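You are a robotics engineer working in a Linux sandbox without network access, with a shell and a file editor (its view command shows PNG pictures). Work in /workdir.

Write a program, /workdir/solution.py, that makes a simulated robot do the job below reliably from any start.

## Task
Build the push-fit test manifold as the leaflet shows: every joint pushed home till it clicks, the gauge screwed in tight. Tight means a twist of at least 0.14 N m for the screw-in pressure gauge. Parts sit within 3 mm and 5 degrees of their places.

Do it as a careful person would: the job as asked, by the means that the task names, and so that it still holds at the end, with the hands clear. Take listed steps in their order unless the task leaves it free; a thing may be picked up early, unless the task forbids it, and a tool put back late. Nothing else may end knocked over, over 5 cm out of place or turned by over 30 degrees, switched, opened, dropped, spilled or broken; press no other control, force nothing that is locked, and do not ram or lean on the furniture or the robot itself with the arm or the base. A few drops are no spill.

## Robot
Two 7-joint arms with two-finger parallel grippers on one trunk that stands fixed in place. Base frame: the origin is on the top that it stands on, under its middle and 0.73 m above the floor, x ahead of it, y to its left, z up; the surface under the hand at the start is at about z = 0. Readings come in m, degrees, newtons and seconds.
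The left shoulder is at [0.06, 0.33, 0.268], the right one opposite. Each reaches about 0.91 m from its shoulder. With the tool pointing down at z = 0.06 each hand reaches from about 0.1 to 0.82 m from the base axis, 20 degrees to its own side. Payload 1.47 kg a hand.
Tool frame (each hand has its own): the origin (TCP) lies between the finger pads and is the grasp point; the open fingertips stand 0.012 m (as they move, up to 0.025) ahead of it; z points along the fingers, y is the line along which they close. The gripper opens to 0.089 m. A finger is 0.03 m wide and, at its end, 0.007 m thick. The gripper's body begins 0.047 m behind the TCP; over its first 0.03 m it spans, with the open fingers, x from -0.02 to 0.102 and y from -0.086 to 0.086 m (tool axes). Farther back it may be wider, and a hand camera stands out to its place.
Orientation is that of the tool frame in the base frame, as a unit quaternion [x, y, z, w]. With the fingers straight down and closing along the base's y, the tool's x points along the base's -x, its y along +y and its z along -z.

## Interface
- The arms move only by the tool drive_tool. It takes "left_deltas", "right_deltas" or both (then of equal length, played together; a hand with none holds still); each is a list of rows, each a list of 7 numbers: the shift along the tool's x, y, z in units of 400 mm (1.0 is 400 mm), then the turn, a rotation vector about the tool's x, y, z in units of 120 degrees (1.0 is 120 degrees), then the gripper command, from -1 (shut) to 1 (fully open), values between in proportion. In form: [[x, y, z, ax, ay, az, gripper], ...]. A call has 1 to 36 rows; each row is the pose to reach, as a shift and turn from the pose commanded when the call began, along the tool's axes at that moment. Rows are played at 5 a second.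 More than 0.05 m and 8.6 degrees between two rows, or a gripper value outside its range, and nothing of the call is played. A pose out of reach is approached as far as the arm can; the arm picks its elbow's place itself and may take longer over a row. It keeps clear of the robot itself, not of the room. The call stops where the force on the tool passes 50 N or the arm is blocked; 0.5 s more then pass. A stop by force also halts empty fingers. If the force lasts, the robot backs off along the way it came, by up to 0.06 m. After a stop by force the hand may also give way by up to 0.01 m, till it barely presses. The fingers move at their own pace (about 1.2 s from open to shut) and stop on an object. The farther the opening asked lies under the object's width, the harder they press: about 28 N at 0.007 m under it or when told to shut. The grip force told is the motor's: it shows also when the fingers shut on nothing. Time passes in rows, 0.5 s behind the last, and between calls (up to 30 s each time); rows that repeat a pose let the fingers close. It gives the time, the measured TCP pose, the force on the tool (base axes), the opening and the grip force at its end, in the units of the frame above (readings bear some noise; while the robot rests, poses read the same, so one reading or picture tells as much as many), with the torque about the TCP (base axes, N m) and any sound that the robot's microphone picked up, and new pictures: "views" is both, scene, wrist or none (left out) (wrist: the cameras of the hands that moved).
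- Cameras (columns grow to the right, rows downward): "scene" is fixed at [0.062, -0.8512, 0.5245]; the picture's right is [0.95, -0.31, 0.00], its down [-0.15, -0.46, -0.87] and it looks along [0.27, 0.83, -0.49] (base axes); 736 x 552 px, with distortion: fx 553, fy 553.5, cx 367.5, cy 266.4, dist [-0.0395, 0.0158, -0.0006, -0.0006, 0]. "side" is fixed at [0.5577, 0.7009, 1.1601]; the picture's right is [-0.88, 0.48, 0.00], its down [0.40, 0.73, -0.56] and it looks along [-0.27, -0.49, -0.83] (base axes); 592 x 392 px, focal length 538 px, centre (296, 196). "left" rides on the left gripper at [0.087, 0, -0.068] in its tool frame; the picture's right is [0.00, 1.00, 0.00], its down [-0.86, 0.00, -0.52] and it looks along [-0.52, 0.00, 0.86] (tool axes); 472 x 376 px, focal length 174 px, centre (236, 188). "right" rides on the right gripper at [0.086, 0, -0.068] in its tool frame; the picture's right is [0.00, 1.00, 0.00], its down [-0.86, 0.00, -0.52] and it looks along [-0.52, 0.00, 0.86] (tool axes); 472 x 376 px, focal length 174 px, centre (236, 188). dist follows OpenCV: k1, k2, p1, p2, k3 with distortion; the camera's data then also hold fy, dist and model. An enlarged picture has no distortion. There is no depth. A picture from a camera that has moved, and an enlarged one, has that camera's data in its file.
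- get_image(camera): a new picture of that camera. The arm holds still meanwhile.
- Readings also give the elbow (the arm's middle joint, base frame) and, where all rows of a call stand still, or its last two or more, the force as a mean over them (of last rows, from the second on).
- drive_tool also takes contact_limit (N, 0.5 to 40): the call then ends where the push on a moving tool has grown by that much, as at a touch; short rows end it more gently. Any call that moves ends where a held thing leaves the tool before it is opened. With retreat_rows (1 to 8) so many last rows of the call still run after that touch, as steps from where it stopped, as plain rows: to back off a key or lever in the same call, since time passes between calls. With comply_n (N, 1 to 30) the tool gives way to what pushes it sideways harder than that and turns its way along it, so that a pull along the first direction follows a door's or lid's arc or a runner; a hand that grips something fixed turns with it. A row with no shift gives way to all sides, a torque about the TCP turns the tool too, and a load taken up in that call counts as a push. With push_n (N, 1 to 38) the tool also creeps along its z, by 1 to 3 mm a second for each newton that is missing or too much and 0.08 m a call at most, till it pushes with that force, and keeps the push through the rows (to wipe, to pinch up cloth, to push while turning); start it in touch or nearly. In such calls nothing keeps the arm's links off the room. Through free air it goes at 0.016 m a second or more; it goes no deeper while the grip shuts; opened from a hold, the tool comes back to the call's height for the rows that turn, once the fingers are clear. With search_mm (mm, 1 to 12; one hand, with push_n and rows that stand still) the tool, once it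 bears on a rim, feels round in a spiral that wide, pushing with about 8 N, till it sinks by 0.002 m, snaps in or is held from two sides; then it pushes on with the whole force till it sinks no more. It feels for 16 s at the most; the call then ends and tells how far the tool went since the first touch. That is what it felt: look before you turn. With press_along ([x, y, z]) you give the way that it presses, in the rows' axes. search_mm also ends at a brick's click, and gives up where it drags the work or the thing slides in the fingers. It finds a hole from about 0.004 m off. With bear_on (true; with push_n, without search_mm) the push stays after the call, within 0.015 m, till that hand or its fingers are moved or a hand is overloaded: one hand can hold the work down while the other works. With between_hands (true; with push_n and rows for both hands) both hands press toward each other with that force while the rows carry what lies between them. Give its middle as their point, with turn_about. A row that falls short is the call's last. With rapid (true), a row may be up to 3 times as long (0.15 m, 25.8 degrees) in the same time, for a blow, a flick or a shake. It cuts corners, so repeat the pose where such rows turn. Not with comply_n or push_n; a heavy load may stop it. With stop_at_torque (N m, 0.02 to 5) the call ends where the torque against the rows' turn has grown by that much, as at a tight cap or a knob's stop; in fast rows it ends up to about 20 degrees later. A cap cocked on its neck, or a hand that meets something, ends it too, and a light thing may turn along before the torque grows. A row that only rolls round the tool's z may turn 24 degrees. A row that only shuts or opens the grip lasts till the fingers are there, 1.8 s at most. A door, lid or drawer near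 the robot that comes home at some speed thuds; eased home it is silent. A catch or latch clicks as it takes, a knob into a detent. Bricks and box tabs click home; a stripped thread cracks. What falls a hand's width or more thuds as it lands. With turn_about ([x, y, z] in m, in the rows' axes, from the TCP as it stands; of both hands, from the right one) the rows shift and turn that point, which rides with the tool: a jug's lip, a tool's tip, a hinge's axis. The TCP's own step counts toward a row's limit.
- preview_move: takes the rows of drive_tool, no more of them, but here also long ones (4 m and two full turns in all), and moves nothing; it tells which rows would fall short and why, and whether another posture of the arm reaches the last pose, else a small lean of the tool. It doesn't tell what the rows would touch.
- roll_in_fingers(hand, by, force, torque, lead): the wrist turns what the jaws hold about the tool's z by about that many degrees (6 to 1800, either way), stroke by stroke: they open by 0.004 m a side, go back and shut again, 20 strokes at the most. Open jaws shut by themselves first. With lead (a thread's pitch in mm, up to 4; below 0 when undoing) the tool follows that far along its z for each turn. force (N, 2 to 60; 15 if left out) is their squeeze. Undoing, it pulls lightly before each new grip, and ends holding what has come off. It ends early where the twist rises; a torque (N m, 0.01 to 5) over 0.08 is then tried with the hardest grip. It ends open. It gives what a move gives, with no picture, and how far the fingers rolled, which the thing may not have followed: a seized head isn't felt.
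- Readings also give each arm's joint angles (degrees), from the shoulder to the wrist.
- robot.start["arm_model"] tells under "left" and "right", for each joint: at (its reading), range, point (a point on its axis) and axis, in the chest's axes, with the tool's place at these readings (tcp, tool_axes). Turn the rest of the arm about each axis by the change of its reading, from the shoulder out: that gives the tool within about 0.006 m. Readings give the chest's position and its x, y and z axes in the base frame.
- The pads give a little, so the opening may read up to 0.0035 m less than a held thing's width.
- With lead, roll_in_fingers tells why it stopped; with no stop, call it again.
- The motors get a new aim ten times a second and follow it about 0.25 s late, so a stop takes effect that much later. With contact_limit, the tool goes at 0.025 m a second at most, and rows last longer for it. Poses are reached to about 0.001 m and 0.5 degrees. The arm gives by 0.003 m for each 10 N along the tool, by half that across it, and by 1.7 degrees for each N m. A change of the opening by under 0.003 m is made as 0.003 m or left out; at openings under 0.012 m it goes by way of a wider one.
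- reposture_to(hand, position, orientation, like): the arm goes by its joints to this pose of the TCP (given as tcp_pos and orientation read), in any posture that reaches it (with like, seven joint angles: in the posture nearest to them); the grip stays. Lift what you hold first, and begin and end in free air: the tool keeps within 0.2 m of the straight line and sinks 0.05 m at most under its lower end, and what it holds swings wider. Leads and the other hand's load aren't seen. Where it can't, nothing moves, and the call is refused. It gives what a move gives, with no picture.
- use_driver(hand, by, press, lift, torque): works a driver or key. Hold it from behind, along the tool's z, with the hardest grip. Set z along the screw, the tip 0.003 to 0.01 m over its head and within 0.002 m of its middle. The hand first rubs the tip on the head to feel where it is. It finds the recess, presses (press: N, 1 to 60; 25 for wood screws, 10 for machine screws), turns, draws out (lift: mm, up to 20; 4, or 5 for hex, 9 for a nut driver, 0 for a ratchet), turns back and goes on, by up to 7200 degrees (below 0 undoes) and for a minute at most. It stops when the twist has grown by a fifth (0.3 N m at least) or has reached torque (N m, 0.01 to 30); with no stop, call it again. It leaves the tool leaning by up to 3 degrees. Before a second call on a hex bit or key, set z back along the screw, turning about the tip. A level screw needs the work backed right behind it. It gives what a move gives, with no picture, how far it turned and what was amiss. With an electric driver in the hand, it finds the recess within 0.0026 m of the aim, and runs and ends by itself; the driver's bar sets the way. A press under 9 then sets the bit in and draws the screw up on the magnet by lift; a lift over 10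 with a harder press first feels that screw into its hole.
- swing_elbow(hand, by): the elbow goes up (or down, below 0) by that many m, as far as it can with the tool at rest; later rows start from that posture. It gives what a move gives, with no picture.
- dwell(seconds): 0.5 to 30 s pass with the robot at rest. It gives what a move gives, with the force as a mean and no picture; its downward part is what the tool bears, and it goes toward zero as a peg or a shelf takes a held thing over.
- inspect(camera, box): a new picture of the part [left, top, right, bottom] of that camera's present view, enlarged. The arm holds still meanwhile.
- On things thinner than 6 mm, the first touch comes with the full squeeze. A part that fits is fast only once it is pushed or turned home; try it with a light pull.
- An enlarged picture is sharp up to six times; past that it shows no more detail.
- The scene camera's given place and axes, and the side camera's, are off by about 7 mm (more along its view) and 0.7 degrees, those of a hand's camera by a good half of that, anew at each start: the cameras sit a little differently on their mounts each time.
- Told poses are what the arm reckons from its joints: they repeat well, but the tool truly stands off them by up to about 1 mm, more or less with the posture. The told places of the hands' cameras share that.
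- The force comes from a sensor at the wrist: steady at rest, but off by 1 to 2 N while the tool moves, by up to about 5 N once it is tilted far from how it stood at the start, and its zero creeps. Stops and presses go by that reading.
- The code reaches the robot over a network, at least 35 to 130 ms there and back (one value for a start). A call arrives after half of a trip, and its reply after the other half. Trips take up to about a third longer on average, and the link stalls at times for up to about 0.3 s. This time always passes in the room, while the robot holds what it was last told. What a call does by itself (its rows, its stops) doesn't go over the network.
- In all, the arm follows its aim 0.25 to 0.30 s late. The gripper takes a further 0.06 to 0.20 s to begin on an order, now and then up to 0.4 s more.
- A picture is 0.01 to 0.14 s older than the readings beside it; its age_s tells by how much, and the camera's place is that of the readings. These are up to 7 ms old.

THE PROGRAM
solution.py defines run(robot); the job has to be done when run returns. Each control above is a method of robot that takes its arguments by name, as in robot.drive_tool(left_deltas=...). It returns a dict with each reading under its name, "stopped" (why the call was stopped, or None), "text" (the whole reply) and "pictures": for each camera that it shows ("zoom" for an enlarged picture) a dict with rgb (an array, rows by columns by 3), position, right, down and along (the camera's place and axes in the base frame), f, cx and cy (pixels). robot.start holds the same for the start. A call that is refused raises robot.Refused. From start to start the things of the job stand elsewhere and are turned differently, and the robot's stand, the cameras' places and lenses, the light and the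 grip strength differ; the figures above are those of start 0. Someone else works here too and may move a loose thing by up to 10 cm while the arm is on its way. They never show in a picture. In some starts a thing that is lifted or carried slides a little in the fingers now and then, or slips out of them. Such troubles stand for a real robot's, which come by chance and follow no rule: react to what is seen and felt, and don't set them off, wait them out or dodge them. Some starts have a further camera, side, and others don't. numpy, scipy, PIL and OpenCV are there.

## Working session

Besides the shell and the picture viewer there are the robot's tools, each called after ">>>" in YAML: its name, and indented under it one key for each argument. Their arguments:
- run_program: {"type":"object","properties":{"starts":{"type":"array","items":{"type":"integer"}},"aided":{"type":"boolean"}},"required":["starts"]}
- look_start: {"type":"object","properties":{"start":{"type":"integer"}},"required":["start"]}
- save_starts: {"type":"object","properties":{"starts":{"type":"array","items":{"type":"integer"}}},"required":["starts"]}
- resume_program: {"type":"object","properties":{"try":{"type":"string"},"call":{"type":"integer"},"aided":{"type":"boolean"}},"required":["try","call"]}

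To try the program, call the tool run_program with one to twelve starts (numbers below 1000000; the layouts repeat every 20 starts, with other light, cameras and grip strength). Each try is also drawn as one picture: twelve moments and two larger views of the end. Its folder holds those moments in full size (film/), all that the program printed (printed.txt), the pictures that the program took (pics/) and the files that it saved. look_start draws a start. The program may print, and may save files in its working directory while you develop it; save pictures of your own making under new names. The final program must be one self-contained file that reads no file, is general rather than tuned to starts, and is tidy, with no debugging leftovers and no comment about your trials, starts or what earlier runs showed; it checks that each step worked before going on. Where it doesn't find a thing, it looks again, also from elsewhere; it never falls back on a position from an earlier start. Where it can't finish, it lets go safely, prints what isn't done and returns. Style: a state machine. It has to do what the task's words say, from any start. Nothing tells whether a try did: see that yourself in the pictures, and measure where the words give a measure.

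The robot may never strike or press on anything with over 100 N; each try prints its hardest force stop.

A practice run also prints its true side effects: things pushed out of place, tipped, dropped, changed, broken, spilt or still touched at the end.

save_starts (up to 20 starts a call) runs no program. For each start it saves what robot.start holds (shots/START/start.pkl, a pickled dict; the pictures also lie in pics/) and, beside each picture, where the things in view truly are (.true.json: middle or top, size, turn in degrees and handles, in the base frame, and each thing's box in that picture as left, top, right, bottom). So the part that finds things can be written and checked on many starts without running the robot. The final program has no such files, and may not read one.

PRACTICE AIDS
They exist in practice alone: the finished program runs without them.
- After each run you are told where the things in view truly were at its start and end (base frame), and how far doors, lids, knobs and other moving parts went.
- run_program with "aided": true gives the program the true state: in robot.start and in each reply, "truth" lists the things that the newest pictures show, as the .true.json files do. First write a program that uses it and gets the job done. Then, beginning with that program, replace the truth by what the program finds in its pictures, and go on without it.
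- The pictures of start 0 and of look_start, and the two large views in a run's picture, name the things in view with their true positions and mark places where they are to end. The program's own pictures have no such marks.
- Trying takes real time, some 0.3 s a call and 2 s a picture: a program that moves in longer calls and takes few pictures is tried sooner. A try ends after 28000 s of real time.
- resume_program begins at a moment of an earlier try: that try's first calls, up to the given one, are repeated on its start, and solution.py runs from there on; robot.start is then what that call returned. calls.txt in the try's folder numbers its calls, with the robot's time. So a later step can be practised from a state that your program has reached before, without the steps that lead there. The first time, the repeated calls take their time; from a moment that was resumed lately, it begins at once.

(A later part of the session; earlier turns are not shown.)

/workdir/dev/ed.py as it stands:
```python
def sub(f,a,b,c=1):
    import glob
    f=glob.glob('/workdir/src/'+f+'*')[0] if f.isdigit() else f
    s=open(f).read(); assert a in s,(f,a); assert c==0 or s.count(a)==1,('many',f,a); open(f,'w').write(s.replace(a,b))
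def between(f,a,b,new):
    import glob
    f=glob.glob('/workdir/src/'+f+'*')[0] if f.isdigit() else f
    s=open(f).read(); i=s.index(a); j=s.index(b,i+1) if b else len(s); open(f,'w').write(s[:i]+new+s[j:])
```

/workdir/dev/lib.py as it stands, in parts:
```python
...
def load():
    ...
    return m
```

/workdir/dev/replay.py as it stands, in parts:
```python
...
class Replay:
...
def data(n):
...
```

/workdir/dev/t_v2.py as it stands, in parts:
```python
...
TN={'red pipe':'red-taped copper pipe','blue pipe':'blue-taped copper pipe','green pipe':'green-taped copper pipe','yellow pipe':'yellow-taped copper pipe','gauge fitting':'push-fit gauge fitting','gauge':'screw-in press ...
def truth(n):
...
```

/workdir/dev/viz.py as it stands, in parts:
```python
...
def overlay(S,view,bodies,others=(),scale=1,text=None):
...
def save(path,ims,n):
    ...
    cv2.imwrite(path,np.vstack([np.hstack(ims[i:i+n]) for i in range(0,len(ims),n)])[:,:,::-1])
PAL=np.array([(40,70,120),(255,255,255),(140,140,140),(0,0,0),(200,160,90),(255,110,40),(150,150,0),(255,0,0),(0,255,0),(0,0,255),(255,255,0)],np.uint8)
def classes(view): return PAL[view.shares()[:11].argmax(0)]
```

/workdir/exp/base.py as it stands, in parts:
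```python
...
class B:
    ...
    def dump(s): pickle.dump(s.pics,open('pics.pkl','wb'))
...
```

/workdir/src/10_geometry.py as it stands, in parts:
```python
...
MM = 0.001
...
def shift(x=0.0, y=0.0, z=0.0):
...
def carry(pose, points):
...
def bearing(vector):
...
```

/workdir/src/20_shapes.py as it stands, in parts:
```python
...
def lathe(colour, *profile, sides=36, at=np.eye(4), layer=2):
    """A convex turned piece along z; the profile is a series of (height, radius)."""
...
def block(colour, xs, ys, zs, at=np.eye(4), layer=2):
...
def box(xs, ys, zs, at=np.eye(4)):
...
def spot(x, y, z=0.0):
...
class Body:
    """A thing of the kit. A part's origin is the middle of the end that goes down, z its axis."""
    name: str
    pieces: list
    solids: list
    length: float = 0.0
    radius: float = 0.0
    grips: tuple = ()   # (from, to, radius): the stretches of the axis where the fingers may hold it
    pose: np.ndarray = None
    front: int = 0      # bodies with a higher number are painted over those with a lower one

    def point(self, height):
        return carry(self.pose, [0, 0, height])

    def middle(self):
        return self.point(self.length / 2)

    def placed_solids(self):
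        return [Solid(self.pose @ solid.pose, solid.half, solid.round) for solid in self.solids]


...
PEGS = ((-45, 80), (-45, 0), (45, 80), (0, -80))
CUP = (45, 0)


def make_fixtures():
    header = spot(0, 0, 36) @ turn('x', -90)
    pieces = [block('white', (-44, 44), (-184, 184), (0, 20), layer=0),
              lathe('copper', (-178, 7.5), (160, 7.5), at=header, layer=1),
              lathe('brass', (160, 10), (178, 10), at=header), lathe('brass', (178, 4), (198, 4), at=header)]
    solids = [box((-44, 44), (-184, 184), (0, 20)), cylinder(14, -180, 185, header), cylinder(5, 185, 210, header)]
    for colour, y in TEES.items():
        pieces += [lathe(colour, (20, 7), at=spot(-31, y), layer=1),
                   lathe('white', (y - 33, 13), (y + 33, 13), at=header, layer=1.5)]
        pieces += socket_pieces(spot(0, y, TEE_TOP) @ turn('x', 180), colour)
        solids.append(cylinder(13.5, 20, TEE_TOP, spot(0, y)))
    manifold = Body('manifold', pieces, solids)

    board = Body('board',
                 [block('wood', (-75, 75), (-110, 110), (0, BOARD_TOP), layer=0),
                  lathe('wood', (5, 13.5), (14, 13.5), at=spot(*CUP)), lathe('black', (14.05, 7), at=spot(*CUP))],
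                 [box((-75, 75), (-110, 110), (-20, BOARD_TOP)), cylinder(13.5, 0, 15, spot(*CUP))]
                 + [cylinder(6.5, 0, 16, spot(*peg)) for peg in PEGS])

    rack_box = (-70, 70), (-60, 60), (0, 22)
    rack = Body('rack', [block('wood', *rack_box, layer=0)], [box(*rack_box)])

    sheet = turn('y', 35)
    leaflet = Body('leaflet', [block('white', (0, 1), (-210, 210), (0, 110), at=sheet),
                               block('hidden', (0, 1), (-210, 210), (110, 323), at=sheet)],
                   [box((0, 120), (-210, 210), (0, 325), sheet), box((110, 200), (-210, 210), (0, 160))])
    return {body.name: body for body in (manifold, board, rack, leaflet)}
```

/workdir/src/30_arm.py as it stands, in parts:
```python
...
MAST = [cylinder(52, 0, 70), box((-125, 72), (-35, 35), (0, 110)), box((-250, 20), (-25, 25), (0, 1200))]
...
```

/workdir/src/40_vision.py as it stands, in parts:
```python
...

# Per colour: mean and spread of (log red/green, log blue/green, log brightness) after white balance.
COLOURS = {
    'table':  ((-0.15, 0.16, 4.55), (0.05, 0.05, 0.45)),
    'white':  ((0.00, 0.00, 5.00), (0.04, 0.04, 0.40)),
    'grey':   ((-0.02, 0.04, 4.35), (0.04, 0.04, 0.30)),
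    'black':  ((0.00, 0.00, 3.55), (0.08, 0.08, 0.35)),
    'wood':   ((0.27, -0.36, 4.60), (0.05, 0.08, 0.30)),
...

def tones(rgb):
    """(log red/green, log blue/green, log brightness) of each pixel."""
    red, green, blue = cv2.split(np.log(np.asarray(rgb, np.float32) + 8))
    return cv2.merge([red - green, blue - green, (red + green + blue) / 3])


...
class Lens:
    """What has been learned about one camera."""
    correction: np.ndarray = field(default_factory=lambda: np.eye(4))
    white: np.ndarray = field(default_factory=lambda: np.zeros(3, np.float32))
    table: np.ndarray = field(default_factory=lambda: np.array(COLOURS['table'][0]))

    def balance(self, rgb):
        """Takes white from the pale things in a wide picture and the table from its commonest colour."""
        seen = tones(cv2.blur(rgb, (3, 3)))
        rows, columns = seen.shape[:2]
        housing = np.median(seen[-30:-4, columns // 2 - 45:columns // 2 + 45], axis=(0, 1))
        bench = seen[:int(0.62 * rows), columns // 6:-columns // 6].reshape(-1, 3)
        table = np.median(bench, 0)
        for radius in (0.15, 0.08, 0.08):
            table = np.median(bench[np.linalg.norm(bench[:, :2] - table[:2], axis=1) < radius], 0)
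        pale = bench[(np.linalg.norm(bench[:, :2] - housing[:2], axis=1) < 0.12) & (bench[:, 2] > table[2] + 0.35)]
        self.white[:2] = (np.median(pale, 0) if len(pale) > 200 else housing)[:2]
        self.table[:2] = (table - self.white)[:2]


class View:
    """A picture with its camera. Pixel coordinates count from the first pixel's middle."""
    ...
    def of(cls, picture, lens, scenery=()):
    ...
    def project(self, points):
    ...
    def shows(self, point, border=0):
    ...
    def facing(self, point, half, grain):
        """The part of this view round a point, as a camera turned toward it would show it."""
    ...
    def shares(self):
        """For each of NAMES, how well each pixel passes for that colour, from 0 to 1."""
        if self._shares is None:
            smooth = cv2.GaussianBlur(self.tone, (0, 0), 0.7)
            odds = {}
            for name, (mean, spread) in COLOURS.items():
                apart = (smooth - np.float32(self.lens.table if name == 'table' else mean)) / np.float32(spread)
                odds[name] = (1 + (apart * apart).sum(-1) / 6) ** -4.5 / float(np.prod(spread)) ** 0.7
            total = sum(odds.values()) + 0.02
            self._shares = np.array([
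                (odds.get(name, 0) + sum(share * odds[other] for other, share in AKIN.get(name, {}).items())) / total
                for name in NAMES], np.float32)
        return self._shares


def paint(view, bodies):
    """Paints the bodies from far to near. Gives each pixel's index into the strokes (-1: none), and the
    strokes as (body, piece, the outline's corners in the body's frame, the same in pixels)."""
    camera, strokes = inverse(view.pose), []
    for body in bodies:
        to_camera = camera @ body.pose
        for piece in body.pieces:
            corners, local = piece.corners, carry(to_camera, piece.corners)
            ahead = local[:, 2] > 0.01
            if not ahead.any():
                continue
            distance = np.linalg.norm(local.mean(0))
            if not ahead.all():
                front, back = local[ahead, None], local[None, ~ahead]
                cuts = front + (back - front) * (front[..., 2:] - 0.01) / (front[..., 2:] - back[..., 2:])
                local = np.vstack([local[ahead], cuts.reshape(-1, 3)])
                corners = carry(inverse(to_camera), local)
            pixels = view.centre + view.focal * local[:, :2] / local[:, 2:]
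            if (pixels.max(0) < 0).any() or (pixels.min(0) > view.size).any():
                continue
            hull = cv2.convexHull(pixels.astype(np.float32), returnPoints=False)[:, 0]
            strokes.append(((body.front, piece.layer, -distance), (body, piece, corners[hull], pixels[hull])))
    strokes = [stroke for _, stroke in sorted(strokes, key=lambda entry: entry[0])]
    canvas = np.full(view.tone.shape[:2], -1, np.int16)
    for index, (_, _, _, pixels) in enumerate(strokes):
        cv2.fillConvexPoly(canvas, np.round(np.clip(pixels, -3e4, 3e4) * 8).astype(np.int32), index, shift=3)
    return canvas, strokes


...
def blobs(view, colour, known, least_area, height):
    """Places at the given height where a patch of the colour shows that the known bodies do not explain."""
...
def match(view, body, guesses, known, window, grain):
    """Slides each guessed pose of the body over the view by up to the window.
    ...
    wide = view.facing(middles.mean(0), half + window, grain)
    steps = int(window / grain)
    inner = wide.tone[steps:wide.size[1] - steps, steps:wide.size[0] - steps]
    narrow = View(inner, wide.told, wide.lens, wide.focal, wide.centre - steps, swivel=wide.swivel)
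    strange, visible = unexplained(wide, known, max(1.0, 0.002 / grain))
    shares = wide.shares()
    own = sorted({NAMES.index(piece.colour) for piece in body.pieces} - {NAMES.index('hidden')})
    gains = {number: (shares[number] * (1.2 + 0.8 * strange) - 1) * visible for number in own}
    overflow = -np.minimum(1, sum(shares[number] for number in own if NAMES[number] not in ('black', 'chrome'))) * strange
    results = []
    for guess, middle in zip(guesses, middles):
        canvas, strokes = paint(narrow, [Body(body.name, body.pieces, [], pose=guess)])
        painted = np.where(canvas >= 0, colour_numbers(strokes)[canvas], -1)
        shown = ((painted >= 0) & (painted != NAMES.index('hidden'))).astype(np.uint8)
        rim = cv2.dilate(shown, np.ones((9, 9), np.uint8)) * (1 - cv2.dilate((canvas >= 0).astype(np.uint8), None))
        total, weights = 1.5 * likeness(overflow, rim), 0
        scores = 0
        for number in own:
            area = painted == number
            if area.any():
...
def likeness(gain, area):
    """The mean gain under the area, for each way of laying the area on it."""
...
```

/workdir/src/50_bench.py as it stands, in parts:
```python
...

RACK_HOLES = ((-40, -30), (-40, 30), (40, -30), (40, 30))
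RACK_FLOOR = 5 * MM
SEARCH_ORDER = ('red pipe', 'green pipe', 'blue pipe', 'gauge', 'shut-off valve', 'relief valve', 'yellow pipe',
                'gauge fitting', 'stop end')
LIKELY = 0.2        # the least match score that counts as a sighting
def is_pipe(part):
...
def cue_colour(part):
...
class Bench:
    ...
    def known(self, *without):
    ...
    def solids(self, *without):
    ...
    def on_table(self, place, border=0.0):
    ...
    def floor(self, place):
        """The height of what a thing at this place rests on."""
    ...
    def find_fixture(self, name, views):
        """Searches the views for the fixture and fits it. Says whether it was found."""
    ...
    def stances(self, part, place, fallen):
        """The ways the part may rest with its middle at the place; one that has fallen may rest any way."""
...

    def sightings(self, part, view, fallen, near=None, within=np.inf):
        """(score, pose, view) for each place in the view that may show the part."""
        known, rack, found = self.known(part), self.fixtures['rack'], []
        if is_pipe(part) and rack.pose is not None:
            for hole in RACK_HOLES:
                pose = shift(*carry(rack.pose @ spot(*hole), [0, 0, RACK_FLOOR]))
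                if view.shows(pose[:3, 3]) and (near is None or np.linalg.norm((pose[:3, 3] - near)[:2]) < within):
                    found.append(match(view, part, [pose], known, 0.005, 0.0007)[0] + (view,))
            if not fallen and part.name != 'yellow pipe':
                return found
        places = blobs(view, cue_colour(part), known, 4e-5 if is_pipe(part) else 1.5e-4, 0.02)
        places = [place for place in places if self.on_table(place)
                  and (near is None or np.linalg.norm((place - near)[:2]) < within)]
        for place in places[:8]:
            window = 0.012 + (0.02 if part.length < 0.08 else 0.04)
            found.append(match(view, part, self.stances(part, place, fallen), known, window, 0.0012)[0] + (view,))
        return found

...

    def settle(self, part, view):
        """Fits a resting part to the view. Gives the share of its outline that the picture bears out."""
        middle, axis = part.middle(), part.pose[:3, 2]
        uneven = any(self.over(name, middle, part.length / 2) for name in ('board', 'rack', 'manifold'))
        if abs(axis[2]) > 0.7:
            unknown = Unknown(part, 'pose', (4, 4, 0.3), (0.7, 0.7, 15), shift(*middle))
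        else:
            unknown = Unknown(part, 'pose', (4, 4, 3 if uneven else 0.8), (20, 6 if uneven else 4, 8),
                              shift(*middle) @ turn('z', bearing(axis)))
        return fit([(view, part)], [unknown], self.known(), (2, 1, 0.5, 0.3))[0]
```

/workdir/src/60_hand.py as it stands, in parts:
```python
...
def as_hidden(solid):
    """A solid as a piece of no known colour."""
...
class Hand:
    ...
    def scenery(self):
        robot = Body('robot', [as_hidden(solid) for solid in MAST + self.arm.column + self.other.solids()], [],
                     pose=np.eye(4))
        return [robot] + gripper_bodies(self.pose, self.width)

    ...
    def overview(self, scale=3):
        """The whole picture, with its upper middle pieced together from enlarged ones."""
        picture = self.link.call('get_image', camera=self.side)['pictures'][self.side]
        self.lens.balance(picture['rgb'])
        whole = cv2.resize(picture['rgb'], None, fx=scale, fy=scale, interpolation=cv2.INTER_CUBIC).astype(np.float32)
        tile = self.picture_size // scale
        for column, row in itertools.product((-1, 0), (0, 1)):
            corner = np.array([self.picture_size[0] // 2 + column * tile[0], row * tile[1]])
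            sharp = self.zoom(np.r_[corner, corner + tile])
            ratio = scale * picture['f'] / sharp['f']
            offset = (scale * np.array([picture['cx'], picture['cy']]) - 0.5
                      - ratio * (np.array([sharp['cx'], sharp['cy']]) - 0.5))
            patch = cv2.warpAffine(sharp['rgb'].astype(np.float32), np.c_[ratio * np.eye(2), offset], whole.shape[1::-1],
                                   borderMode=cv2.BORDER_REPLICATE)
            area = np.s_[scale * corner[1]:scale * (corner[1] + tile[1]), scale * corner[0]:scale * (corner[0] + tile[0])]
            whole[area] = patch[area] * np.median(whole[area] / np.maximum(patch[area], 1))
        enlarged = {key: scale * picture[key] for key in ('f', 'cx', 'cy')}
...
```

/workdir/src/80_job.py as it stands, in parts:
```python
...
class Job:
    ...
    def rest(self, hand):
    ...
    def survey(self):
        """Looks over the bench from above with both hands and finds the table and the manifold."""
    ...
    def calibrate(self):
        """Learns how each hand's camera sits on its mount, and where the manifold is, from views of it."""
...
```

View /workdir/view/a.png

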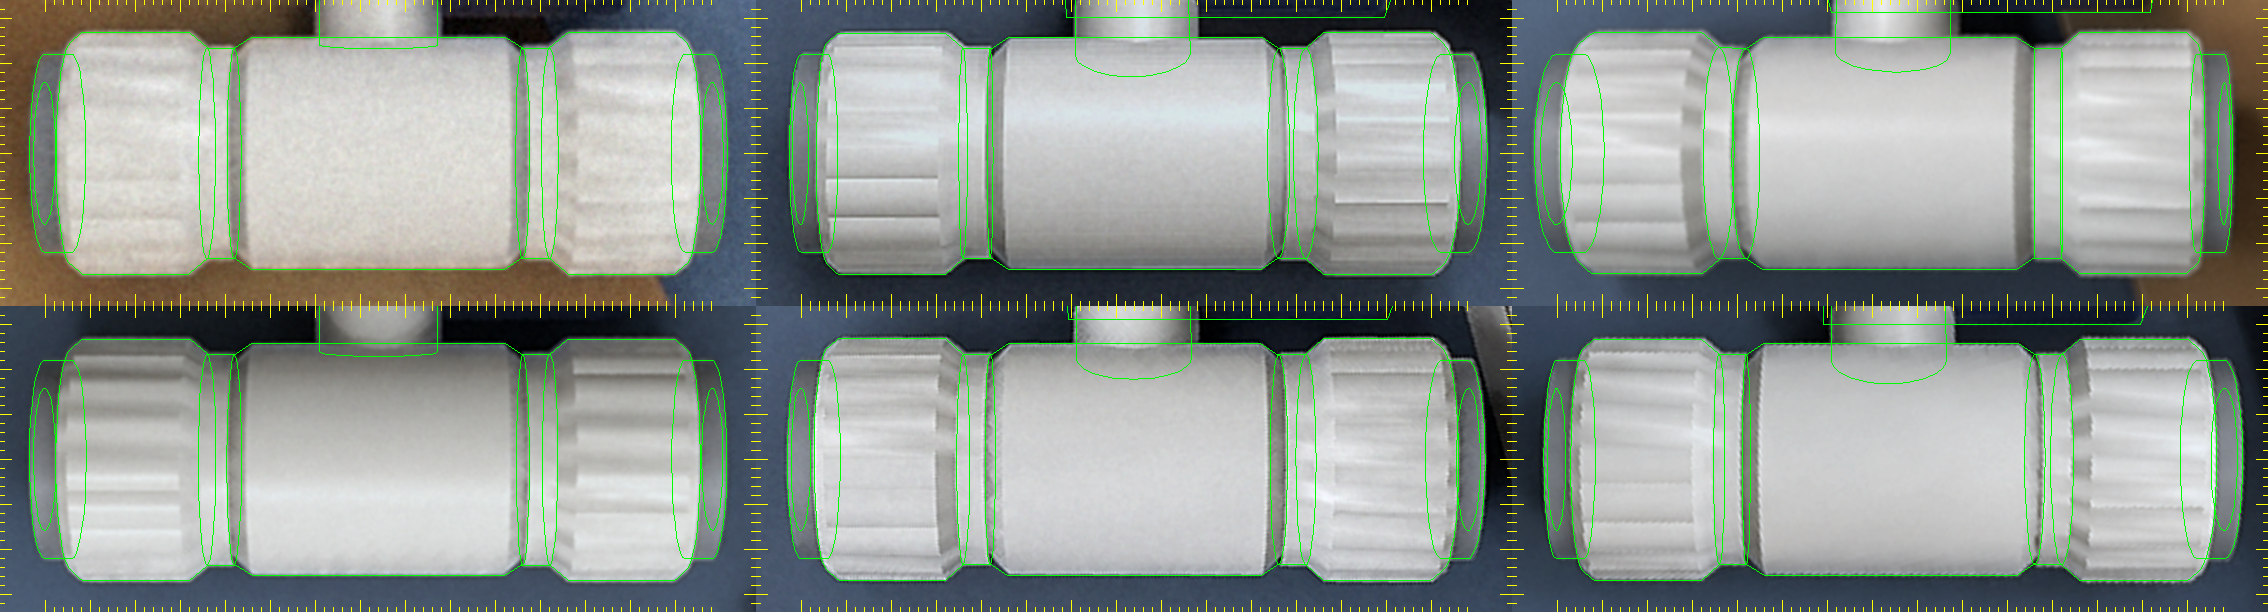

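```bash
cd /workdir && cat > dev/t8.py <<'EOF'
from replay import *
RN={v:k for k,v in TN.items()}
store=pickle.load(open('dev/poses.pkl','rb')); samples={}
rnd=np.random.default_rng(0)
for n in store:
    vs,fix,ext=data(n); b=Bench()
    for k,p in store[n].items(): (b.parts|b.fixtures)[k].pose=p
    for k,v in vs:
        canvas,strokes=paint(v,b.known()+v.scenery); sm=cv2.GaussianBlur(v.tone,(0,0),.7)
        for i,(body,piece,_,_) in enumerate(strokes+[(None,None,0,0)]):
            if body is None:
                if k=='overview': continue
                m=canvas<0; col='table'; key='table'; e=15
            else:
                if piece.colour in('hidden',) or body.name=='leaflet': continue
                if body.name in b.parts and k=='overview': continue
                m=canvas==i; col=piece.colour; key=col+'/'+body.name; e=9 if body.name in('board','rack') or piece.layer==0 else 3
            m=cv2.erode(m.astype(np.uint8),np.ones((e,e),np.uint8))>0
            x=sm[m]
            if col=='table': x=x[np.linalg.norm(x[:,:2]-v.lens.table[:2],axis=1)<.2]
            if len(x): samples.setdefault(key,[]).append(x[rnd.choice(len(x),min(len(x),400),replace=False)])
samples={k:np.vstack(v) for k,v in samples.items()}; pickle.dump(samples,open('dev/samples.pkl','wb'))
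for k in sorted(samples):
    x=samples[k]; o=np.argsort(x[:,2]); out=''
    for part in np.array_split(x[o],3):
        q=np.percentile(part,(16,50,84),axis=0); out+=' | %5.2f±%.2f %5.2f±%.2f L%.1f'%(q[1,0],(q[2,0]-q[0,0])/2,q[1,1],(q[2,1]-q[0,1])/2,q[1,2])
    print('%-22s%6d'%(k,len(x)),out)
EOF
python dev/t8.py
```

```text
black/board             1366  |  0.39±0.05 -0.44±0.07 L3.0 |  0.27±0.07 -0.38±0.15 L3.6 |  0.25±0.03 -0.36±0.07 L4.2
black/fingers          22400  | -0.01±0.03  0.02±0.04 L3.5 | -0.01±0.02  0.02±0.03 L3.7 | -0.01±0.04  0.02±0.04 L3.9
black/gauge             1200  | -0.10±0.02  0.16±0.02 L3.8 | -0.10±0.11  0.14±0.11 L4.0 | -0.04±0.04  0.03±0.04 L4.7
black/gauge fitting       41  | -0.01±0.01  0.01±0.01 L4.9 | -0.01±0.00  0.01±0.00 L5.0 | -0.01±0.00  0.01±0.00 L5.1
black/manifold         14552  |  0.02±0.14 -0.03±0.10 L2.6 |  0.04±0.21 -0.05±0.08 L3.0 | -0.04±0.62 -0.03±0.41 L3.6
black/shut-off valve     513  | -0.03±0.01  0.02±0.03 L4.0 | -0.04±0.01  0.05±0.01 L4.3 | -0.05±0.01  0.08±0.01 L4.6
blue/blue pipe          2012  | -0.18±0.10  0.47±0.08 L4.0 | -0.04±0.14  0.37±0.11 L4.1 |  0.03±0.15  0.29±0.15 L4.3
blue/manifold           6507  | -0.38±0.07  0.55±0.04 L4.4 | -0.33±0.05  0.52±0.03 L4.5 | -0.30±0.09  0.50±0.08 L4.7
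blue/shut-off valve     3200  | -0.30±0.11  0.51±0.10 L3.9 | -0.41±0.09  0.58±0.06 L4.2 | -0.33±0.10  0.54±0.08 L4.5
bore/blue pipe          2800  |  1.22±0.13 -0.09±0.09 L2.7 |  1.23±0.10 -0.29±0.11 L2.9 |  0.99±0.30 -0.37±0.17 L3.1
bore/green pipe         2168  |  0.58±0.14  0.05±0.04 L2.4 |  0.77±0.13 -0.03±0.07 L2.5 |  0.71±0.28 -0.06±0.17 L2.9
bore/red pipe           2688  |  0.91±0.13  0.03±0.06 L2.5 |  0.94±0.14 -0.06±0.09 L2.6 |  0.65±0.28 -0.18±0.17 L3.1
bore/yellow pipe         412  |  0.65±0.12 -0.27±0.12 L3.7 |  0.48±0.06 -0.24±0.07 L4.5 |  0.45±0.03 -0.24±0.03 L4.7
brass/manifold         10020  |  0.16±0.10 -0.39±0.28 L4.3 |  0.16±0.08 -0.37±0.26 L4.5 |  0.06±0.07 -0.17±0.21 L4.9
brass/relief valve      6400  |  0.18±0.08 -0.49±0.14 L4.2 |  0.18±0.02 -0.53±0.03 L4.4 |  0.12±0.05 -0.45±0.07 L5.1
chrome/gauge            3200  |  0.03±0.02 -0.04±0.05 L4.6 |  0.02±0.01 -0.03±0.02 L4.9 | -0.01±0.02 -0.00±0.03 L5.2
copper/blue pipe        5600  |  0.58±0.11 -0.59±0.18 L4.1 |  0.54±0.10 -0.42±0.21 L4.2 |  0.46±0.18 -0.39±0.14 L4.5
copper/green pipe       5600  |  0.71±0.14 -0.76±0.29 L4.1 |  0.63±0.16 -0.49±0.27 L4.2 |  0.49±0.21 -0.30±0.23 L4.4
copper/manifold         6819  |  0.44±0.11 -0.27±0.12 L4.3 |  0.46±0.06 -0.28±0.06 L4.6 |  0.24±0.15 -0.14±0.09 L5.1
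copper/red pipe         5600  |  0.48±0.17 -0.22±0.29 L4.1 |  0.55±0.15 -0.36±0.25 L4.3 |  0.46±0.10 -0.28±0.18 L4.4
copper/yellow pipe      6800  |  0.43±0.13 -0.22±0.14 L4.2 |  0.48±0.03 -0.30±0.04 L4.5 |  0.40±0.18 -0.24±0.10 L4.9
green/green pipe        2478  | -0.46±0.08 -0.65±0.07 L3.7 | -0.47±0.14 -0.61±0.10 L3.8 | -0.48±0.16 -0.53±0.16 L3.9
green/manifold          7174  | -0.61±0.14 -0.49±0.07 L4.2 | -0.60±0.09 -0.44±0.08 L4.4 | -0.47±0.17 -0.36±0.11 L4.6
grey/gauge fitting      2000  | -0.03±0.01  0.03±0.02 L4.5 | -0.03±0.01  0.04±0.01 L4.7 | -0.04±0.01  0.05±0.01 L4.9
grey/relief valve       2900  | -0.03±0.02  0.04±0.02 L4.5 | -0.04±0.01  0.05±0.02 L4.8 | -0.04±0.01  0.06±0.01 L5.0
grey/shut-off valve     6196  | -0.03±0.02  0.04±0.02 L4.4 | -0.03±0.01  0.04±0.01 L4.8 | -0.03±0.01  0.05±0.01 L4.9
red/manifold            7801  |  1.03±0.08 -0.04±0.03 L4.3 |  0.94±0.09 -0.01±0.02 L4.4 |  0.87±0.13 -0.00±0.02 L4.6
red/red pipe            2800  |  1.04±0.08 -0.00±0.10 L3.8 |  0.99±0.13 -0.03±0.10 L3.9 |  0.89±0.23 -0.04±0.22 L4.0
red/relief valve        2800  |  1.16±0.15 -0.05±0.09 L4.0 |  1.20±0.09 -0.07±0.07 L4.2 |  0.98±0.22 -0.01±0.04 L4.4
table                  17600  | -0.18±0.02  0.20±0.02 L4.4 | -0.19±0.02  0.21±0.01 L4.5 | -0.19±0.02  0.22±0.02 L4.7
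white/gauge             2847  | -0.00±0.01 -0.01±0.01 L5.1 | -0.01±0.00  0.00±0.00 L5.4 | -0.02±0.01  0.01±0.01 L5.4
white/gauge fitting     6400  |  0.00±0.02 -0.03±0.02 L5.0 | -0.01±0.01 -0.00±0.01 L5.1 | -0.01±0.01  0.00±0.01 L5.4
white/manifold         43899  |  0.02±0.06 -0.02±0.03 L4.7 |  0.00±0.02 -0.00±0.02 L5.1 | -0.00±0.02  0.01±0.01 L5.3
white/relief valve      6614  |  0.00±0.02 -0.01±0.02 L4.9 | -0.01±0.01 -0.00±0.01 L5.2 | -0.02±0.01  0.01±0.01 L5.4
white/shut-off valve   17705  |  0.00±0.01 -0.02±0.02 L4.9 | -0.00±0.01 -0.00±0.01 L5.2 | -0.01±0.01  0.00±0.01 L5.4
white/stop end          4800  | -0.00±0.04 -0.00±0.05 L4.7 | -0.00±0.01 -0.01±0.03 L5.1 | -0.01±0.01  0.01±0.01 L5.3
wood/board             15021  |  0.28±0.05 -0.41±0.09 L4.4 |  0.25±0.02 -0.38±0.04 L4.6 |  0.22±0.02 -0.36±0.04 L4.8
wood/rack               9200  |  0.25±0.03 -0.37±0.06 L4.5 |  0.22±0.02 -0.34±0.04 L4.8 |  0.20±0.03 -0.33±0.07 L5.0
yellow/yellow pipe      3382  |  0.18±0.02 -1.26±0.23 L4.3 |  0.16±0.01 -1.33±0.20 L4.6 |  0.14±0.02 -1.00±0.26 L4.9
```

```bash
cd /workdir/dev && python - <<'EOF'
from ed import *
between('40',"# Per colour: mean","def tones",'''# Each colour's shades: mean and spread of (log red/green, log blue/green, log brightness) after white balance.
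SHADES = (('table',  (-0.18, 0.20, 4.50), (0.045, 0.045, 0.45)),
          ('white',  (0.00, 0.00, 5.10), (0.035, 0.035, 0.35)),
          ('grey',   (-0.03, 0.045, 4.60), (0.025, 0.025, 0.30)),
          ('black',  (0.00, 0.01, 3.50), (0.06, 0.06, 0.42)),
          ('wood',   (0.24, -0.37, 4.65), (0.04, 0.06, 0.32)),
          ('copper', (0.47, -0.28, 4.40), (0.09, 0.09, 0.40)),
          ('copper', (0.62, -0.60, 4.15), (0.12, 0.22, 0.30)),
          ('copper', (0.26, -0.15, 5.10), (0.10, 0.07, 0.25)),
          ('brass',  (0.17, -0.52, 4.30), (0.05, 0.09, 0.40)),
          ('brass',  (0.10, -0.40, 5.10), (0.04, 0.12, 0.25)),
          ('red',    (1.02, -0.03, 4.20), (0.17, 0.08, 0.35)),
          ('green',  (-0.53, -0.50, 4.10), (0.15, 0.14, 0.40)),
          ('blue',   (-0.34, 0.53, 4.30), (0.09, 0.09, 0.40)),
          ('blue',   (-0.08, 0.38, 4.10), (0.10, 0.09, 0.30)),
          ('yellow', (0.16, -1.20, 4.60), (0.05, 0.28, 0.40)),
          ('bore',   (0.90, -0.08, 2.70), (0.30, 0.14, 0.35)),
          ('bore',   (0.35, -0.42, 3.25), (0.08, 0.10, 0.40)))
NAMES = list(dict.fromkeys(name for name, _, _ in SHADES)) + ['chrome', 'hidden']
AKIN = {'table': {'black': 0.7, 'grey': 0.7}, 'white': {'grey': 0.7}, 'grey': {'white': 0.5, 'black': 0.5},
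        'black': {'grey': 0.3, 'bore': 0.7}, 'wood': {'brass': 0.6, 'copper': 0.3, 'bore': 0.5},
        'copper': {'wood': 0.25, 'red': 0.3, 'white': 0.2}, 'brass': {'yellow': 0.7, 'wood': 0.6},
        'yellow': {'brass': 0.5}, 'blue': {'table': 0.15}, 'bore': {'black': 0.9, 'copper': 0.4, 'red': 0.6},
        'chrome': {'white': 0.9, 'grey': 0.9, 'black': 0.9, 'table': 0.4, 'wood': 0.4}}


''')
sub('40',"np.array(COLOURS['table'][0])","np.array(SHADES[0][1])")
between('40',"    def balance(self","        table = np.median(bench, 0)",'''    def balance(self, rgb, pixels):
        """From the pixels of a wide picture that show the bench: white is its pale things, the table the rest."""
        seen = tones(cv2.blur(rgb, (3, 3)))
        middle = seen.shape[1] // 2
        housing = np.median(seen[-30:-4, middle - 45:middle + 45], axis=(0, 1))
        bench = seen[pixels[:, 1], pixels[:, 0]]
''')
sub('40',"        table = np.median(bench, 0)\n        for radius in (0.15, 0.08, 0.08):\n            table = np.median(bench[np.linalg.norm(bench[:, :2] - table[:2], axis=1) < radius], 0)\n",
"""        tinted = bench[np.linalg.norm(bench[:, :2] - housing[:2], axis=1) > 0.12]
        trials = tinted[::1 + len(tinted) // 200]
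        alike = np.linalg.norm(tinted[:, :2] - trials[:, None, :2], axis=-1) < 0.07
        table = np.median(tinted[alike[alike.sum(1).argmax()]], 0)
""")
between('40',"            odds = {}","            total = sum(odds","""            odds = dict.fromkeys(NAMES, 0)
            for name, mean, spread in SHADES:
                apart = (smooth - np.float32(self.lens.table if name == 'table' else mean)) / np.float32(spread)
                odds[name] += (1 + (apart * apart).sum(-1) / 6) ** -4.5 / float(np.prod(spread)) ** 0.7
""")
sub('40',"(odds.get(name, 0) + sum(","(odds[name] + sum(")
sub('40',"            corners, local = piece.corners, carry(to_camera, piece.corners)\n","""            corners = np.maximum(piece.corners, (-1, -1, body.sunk)) if body.sunk else piece.corners
            local = carry(to_camera, corners)
""")
sub('40',"[Body(body.name, body.pieces, [], pose=guess)]","[Body(body.name, body.pieces, [], pose=guess, sunk=body.sunk)]")
sub('40',"    overflow = -np.minimum(1, sum(shares[number] for number in own if NAMES[number] not in ('black', 'chrome'))) * strange\n",
"""    alike = sum(shares[number] for number in own if NAMES[number] not in ('black', 'chrome', 'bore'))
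    overflow = -np.clip(alike, 0.4, 1) * strange
""")
sub('20',"    front: int = 0 ","    sunk: float = 0.0   # how much of its lower end is out of sight in a hole\n    front: int = 0 ")
sub('20',"lathe('black', (14.05, 7), at=spot(*CUP))","lathe('bore', (14.05, 7), at=spot(*CUP))")
sub('50',"RACK_HOLES = ((-40, -30), (-40, 30), (40, -30), (40, 30))\nRACK_FLOOR = 5 * MM\n","")
sub('20',"CUP = (45, 0)\n","CUP = (45, 0)\nRACK_HOLES = ((-40, -30), (-40, 30), (40, -30), (40, 30))\nRACK_TOP, RACK_FLOOR = 22, 5\n")
sub('20',"(0, 22)\n    rack = Body('rack', [block('wood', *rack_box, layer=0)], [box(*rack_box)])","""(0, RACK_TOP)
    holes = [lathe('bore', (RACK_TOP, 8.3), at=spot(*hole), layer=1) for hole in RACK_HOLES]
    rack = Body('rack', [block('wood', *rack_box, layer=0)] + holes, [box(*rack_box)])""")
between('50',"    def sightings(","    def settle(",'''    def likeness(self, part, view, guesses, window, grain):
        """(score, pose) of the best guess for the part. One that stands in the rack is partly hidden by it."""
        top = self.floor(guesses[0][:3, 3])
        part.sunk = max(0, top - guesses[0][2, 3]) if abs(guesses[0][2, 2]) > 0.9 else 0
        return match(view, part, guesses, self.known(part), window, grain)[0]

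    def sightings(self, part, view, fallen):
        """(score, pose, view) for each place in the view that may show the part."""
        rack, found = self.fixtures['rack'], []
        if is_pipe(part):
            for hole in RACK_HOLES:
                pose = shift(*(rack.pose @ spot(*hole, RACK_FLOOR))[:3, 3])
                if view.shows(pose[:3, 3]):
                    found.append(self.likeness(part, view, [pose], 0.004, 0.0007) + (view,))
            if not fallen and part.name != 'yellow pipe':
                return found
        places = blobs(view, cue_colour(part), self.known(part), 4e-5 if is_pipe(part) else 1.5e-4, 0.02)
        for place in [place for place in places if self.on_table(place)][:8]:
            window = 0.03 if part.length < 0.08 else 0.05
            found.append(self.likeness(part, view, self.stances(part, place, fallen), window, 0.0012) + (view,))
        return found

    def find_part(self, part, views, fallen=False):
        """Searches the views for the loose part and fits it. Says whether it was found."""
        found = [sighting for view in views for sighting in self.sightings(part, view, fallen)]
        score, pose, view = max(found, key=lambda sighting: sighting[0], default=(-1, None, None))
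        if score < LIKELY:
            return False
        _, part.pose = self.likeness(part, view, [pose], 0.002, 0.0007)
        self.settle(part, view)
        return True

''')
sub('60',"""        robot = Body('robot', [as_hidden(solid) for solid in MAST + self.arm.column + self.other.solids()], [],
                     pose=np.eye(4))
""","""        solids = MAST + self.solids()[:len(self.arm.column) + 4] + self.other.solids()
        robot = Body('robot', [as_hidden(solid) for solid in solids], [], pose=np.eye(4))
""")
sub('60',"        self.lens.balance(picture['rgb'])\n","""        if not self.lens.white.any():
            ahead = np.array([(x, y, 0) for x in np.arange(0.12, 0.42, 0.004) for y in np.arange(-0.5, 0.5, 0.004)])
            pixels = View.of(picture, self.lens).project(ahead).astype(int)
            self.lens.balance(picture['rgb'], pixels[((pixels > 0) & (pixels < self.picture_size)).all(1)])
""")
EOF
sed -i 's/(255,255,0)\],np.uint8)/(255,255,0),(90,0,90)],np.uint8)/; s/shares()\[:11\]/shares()[:12]/' viz.py
cat > t9.py <<'EOF'
from replay import *
ims=[]
for n in map(int,sys.argv[1:]):
    job=Job(Replay(f'runs/010_start{n}')); T=truth(n); b=job.bench
    m0=S.match; log=[]
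    def m(*a): r=m0(*a); log.append(round(r[0][0],2)); return r
    S.match=m; t=time.time()
    job.survey(); print(n,'fix',sorted(log)[::-1][:9],[(k[0],round(bearing(f.pose[:3,0]),1)) for k,f in b.fixtures.items()],b.extent.ravel(),round(time.time()-t))
    try: job.calibrate()
    except (Done,Setback) as e: print('no calib')
    for name in ('board','rack','leaflet'): b.find_fixture(name,job.overviews)
    out=''
    for name in SEARCH_ORDER:
        log.clear(); p=b.parts[name]; ok=b.find_part(p,job.overviews)
        out+=f" {name[:3]}{name[-3:]} {np.linalg.norm((p.middle()-T[TN[name]]['centre'])*1000) if ok else -1:.0f} {sorted(log[:len(log)-ok])[::-1][:3]}"
    print(out,round(time.time()-t)); S.match=m0
    ims+=[viz.overlay(S,v,b.known(),b.known())[:760,230:1190] for v in job.overviews]
viz.save('view/a.png',ims[:4],2)
EOF
cd ..; (python dev/t9.py 43 46 47 49 > /tmp/o1 2>&1 & python dev/t9.py 52 51 54 58; wait; cat /tmp/o1)
```

```text
52 fix [0.82, 0.78, 0.74, 0.68, 0.65, 0.62, 0.57, 0.55, 0.45] [('m', np.float64(-0.4)), ('b', np.float64(-0.3)), ('r', np.float64(0.4)), ('l', np.float64(0.2))] [-0.165  -0.5511  0.634   0.7518] 15
no calib
 redipe 6 [0.26, -0.56, -0.62] greipe -1 [0.06, -0.36, -0.42] bluipe -1 [-0.09, -0.36, -0.56] gauuge 1 [0.28, 0.12, 0.06] shulve 6 [0.35, 0.24, 0.14] rellve 8 [0.35, 0.17, 0.15] yelipe 4 [0.51, 0.39, -0.31] gauing 6 [0.37, 0.29, 0.28] stoend 249 [0.49, 0.48, 0.33] 39
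51 fix [0.76, 0.7, 0.66, 0.66, 0.58, 0.56, 0.5, 0.43, 0.35] [('m', np.float64(-0.3)), ('b', np.float64(0.0)), ('r', np.float64(-0.2)), ('l', np.float64(-1.6))] [-0.1634 -0.6465  0.6392  0.6534] 13
 redipe -1 [0.0, -0.02, -0.04] greipe -1 [-0.02, -0.06, -0.21] bluipe 3 [0.2, -0.02, -0.07] gauuge 1 [0.53, 0.51, 0.1] shulve 6 [0.44, 0.26, 0.12] rellve 2 [0.35, 0.11, 0.1] yelipe 1 [0.46, -0.01, -0.12] gauing 3 [0.36, 0.27, 0.27] stoend 1 [0.5, 0.47, 0.46] 37
54 fix [0.81, 0.76, 0.72, 0.68, 0.68, 0.6, 0.54, 0.53, 0.46] [('m', np.float64(-0.0)), ('b', np.float64(-0.1)), ('r', np.float64(-0.3)), ('l', np.float64(5.3))] [-0.1199 -0.6572  0.6883  0.6496] 14
 redipe -1 [0.07, 0.02, -0.0] greipe -1 [0.03, -0.03, -0.11] bluipe -1 [0.09, 0.05, -0.03] gauuge 2 [0.42, 0.04, 0.01] shulve 5 [0.5, 0.36, 0.08] rellve 3 [0.52, 0.13, 0.11] yelipe 2 [0.4, -0.03, -0.1] gauing 2 [0.49, 0.42, 0.27] stoend 1 [0.59, 0.41, 0.36] 38
58 fix [0.83, 0.73, 0.7, 0.68, 0.63, 0.62, 0.59, 0.59, 0.56] [('m', np.float64(-0.1)), ('b', np.float64(-0.1)), ('r', np.float64(0.2)), ('l', np.float64(0.1))] [-0.1734 -0.7693  0.6395  0.5609] 15
 redipe -1 [0.17, 0.08, -0.2] greipe -1 [0.09, -0.15, -0.17] bluipe -1 [-0.03, -0.14, -0.17] gauuge 2 [0.42, 0.0, 0.0] shulve 5 [0.5, 0.35, 0.06] rellve -1 [0.09, 0.09, 0.0] yelipe 1 [0.44, 0.41, 0.0] gauing 1 [0.63, 0.35, 0.13] stoend 2 [0.32, 0.19, 0.19] 38
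43 fix [0.83, 0.83, 0.75, 0.75, 0.66, 0.6, 0.59, 0.52, 0.51] [('m', np.float64(-0.3)), ('b', np.float64(0.3)), ('r', np.float64(-0.1)), ('l', np.float64(0.5))] [-0.1498 -0.6537  0.6524  0.6438] 17
 redipe -1 [-0.01, -0.02, -0.04] greipe -1 [-0.02, -0.12, -0.2] bluipe -1 [0.15, -0.02, -0.18] gauuge 4 [0.48, 0.47, 0.12] shulve 7 [0.39, 0.12, 0.07] rellve 3 [0.47, 0.32, 0.12] yelipe 3 [0.48, -0.07, -0.19] gauing 3 [0.39, 0.26, 0.19] stoend 1 [0.53, 0.46, 0.43] 40
46 fix [0.84, 0.81, 0.79, 0.77, 0.69, 0.64, 0.58, 0.57, 0.56] [('m', np.float64(0.1)), ('b', np.float64(0.1)), ('r', np.float64(0.0)), ('l', np.float64(1.8))] [-0.1542 -0.649   0.645   0.6538] 15
 redipe -1 [-0.02, -0.03, -0.06] greipe -1 [-0.03, -0.09, -0.2] bluipe -1 [0.17, -0.04, -0.12] gauuge 0 [0.49, 0.29, 0.14] shulve 5 [0.53, 0.51, 0.13] rellve 1 [0.42, 0.36, 0.12] yelipe 1 [0.43, 0.35, -0.05] gauing 1 [0.66, 0.25, 0.25] stoend 1 [0.54, 0.46, 0.42] 38
47 fix [0.84, 0.82, 0.73, 0.65, 0.62, 0.61, 0.57, 0.55, 0.52] [('m', np.float64(-0.6)), ('b', np.float64(-0.5)), ('r', np.float64(179.7)), ('l', np.float64(-1.1))] [-0.1129 -0.7043  0.6905  0.5937] 14
 redipe -1 [0.09, 0.05, -0.01] greipe -1 [0.12, 0.07, -0.28] bluipe -1 [-0.14, -0.16, -0.17] gauuge 2 [0.42, 0.08, 0.0] shulve 6 [0.52, 0.12, 0.11] rellve 2 [0.51, 0.14, 0.08] yelipe 1 [0.46, 0.41, 0.0] gauing 3 [0.48, 0.29, 0.11] stoend 2 [0.69, 0.48, 0.18] 40
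49 fix [0.84, 0.71, 0.71, 0.7, 0.65, 0.61, 0.54, 0.51, 0.44] [('m', np.float64(-0.2)), ('b', np.float64(-0.2)), ('r', np.float64(-0.2)), ('l', np.float64(5.0))] [-0.0659 -0.6469  0.7417  0.6598] 17
 redipe -1 [0.17, 0.01, 0.01] greipe -1 [0.01, 0.01, 0.0] bluipe -1 [0.1, 0.08, 0.02] gauuge 1 [0.6, 0.05, 0.0] shulve 5 [0.49, 0.21, 0.13] rellve 4 [0.44, 0.23, 0.11] yelipe 3 [0.45, 0.01, 0.0] gauing 1 [0.59, 0.18, 0.15] stoend 2 [0.56, 0.47, 0.4] 43
```

```bash
cd /workdir && cat > dev/t10.py <<'EOF'
from replay import *
ims=[]
def show(b,p,sc,pose,v,half=.04,g=.0004):
    q=Body(p.name,p.pieces,p.solids,p.length,pose=pose,sunk=p.sunk); w=v.facing(q.middle(),half,g)
    ims.append(viz.overlay(S,w,[q],b.known(p),text=f'{p.name[:6]} {sc:.2f}')); ims.append(viz.classes(w))
for n,names in ((52,['stop end','red pipe']),(58,['relief valve','green pipe']),(51,['stop end','red pipe'])):
    job=Job(Replay(f'runs/010_start{n}')); T=truth(n); b=job.bench
    job.survey()
    try: job.calibrate()
    except (Done,Setback) as e: print('no calib')
    for name in ('board','rack'): b.find_fixture(name,job.overviews)
    for name in SEARCH_ORDER:
        p=b.parts[name]
        if name in names:
            f=sorted([s for v in job.overviews for s in b.sightings(p,v,False)],key=lambda s:-s[0])
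            if 'pipe' in name or 'rel' in name: f=[s for s in f if np.linalg.norm(s[1][:2,3]-T[TN[name]]['centre'][:2])<.05]
            for s in f[:3]: show(b,p,*s)
        b.find_part(p,job.overviews)
viz.save('view/a.png',ims,8)
EOF
python dev/t10.py
```

```text
no calib
```

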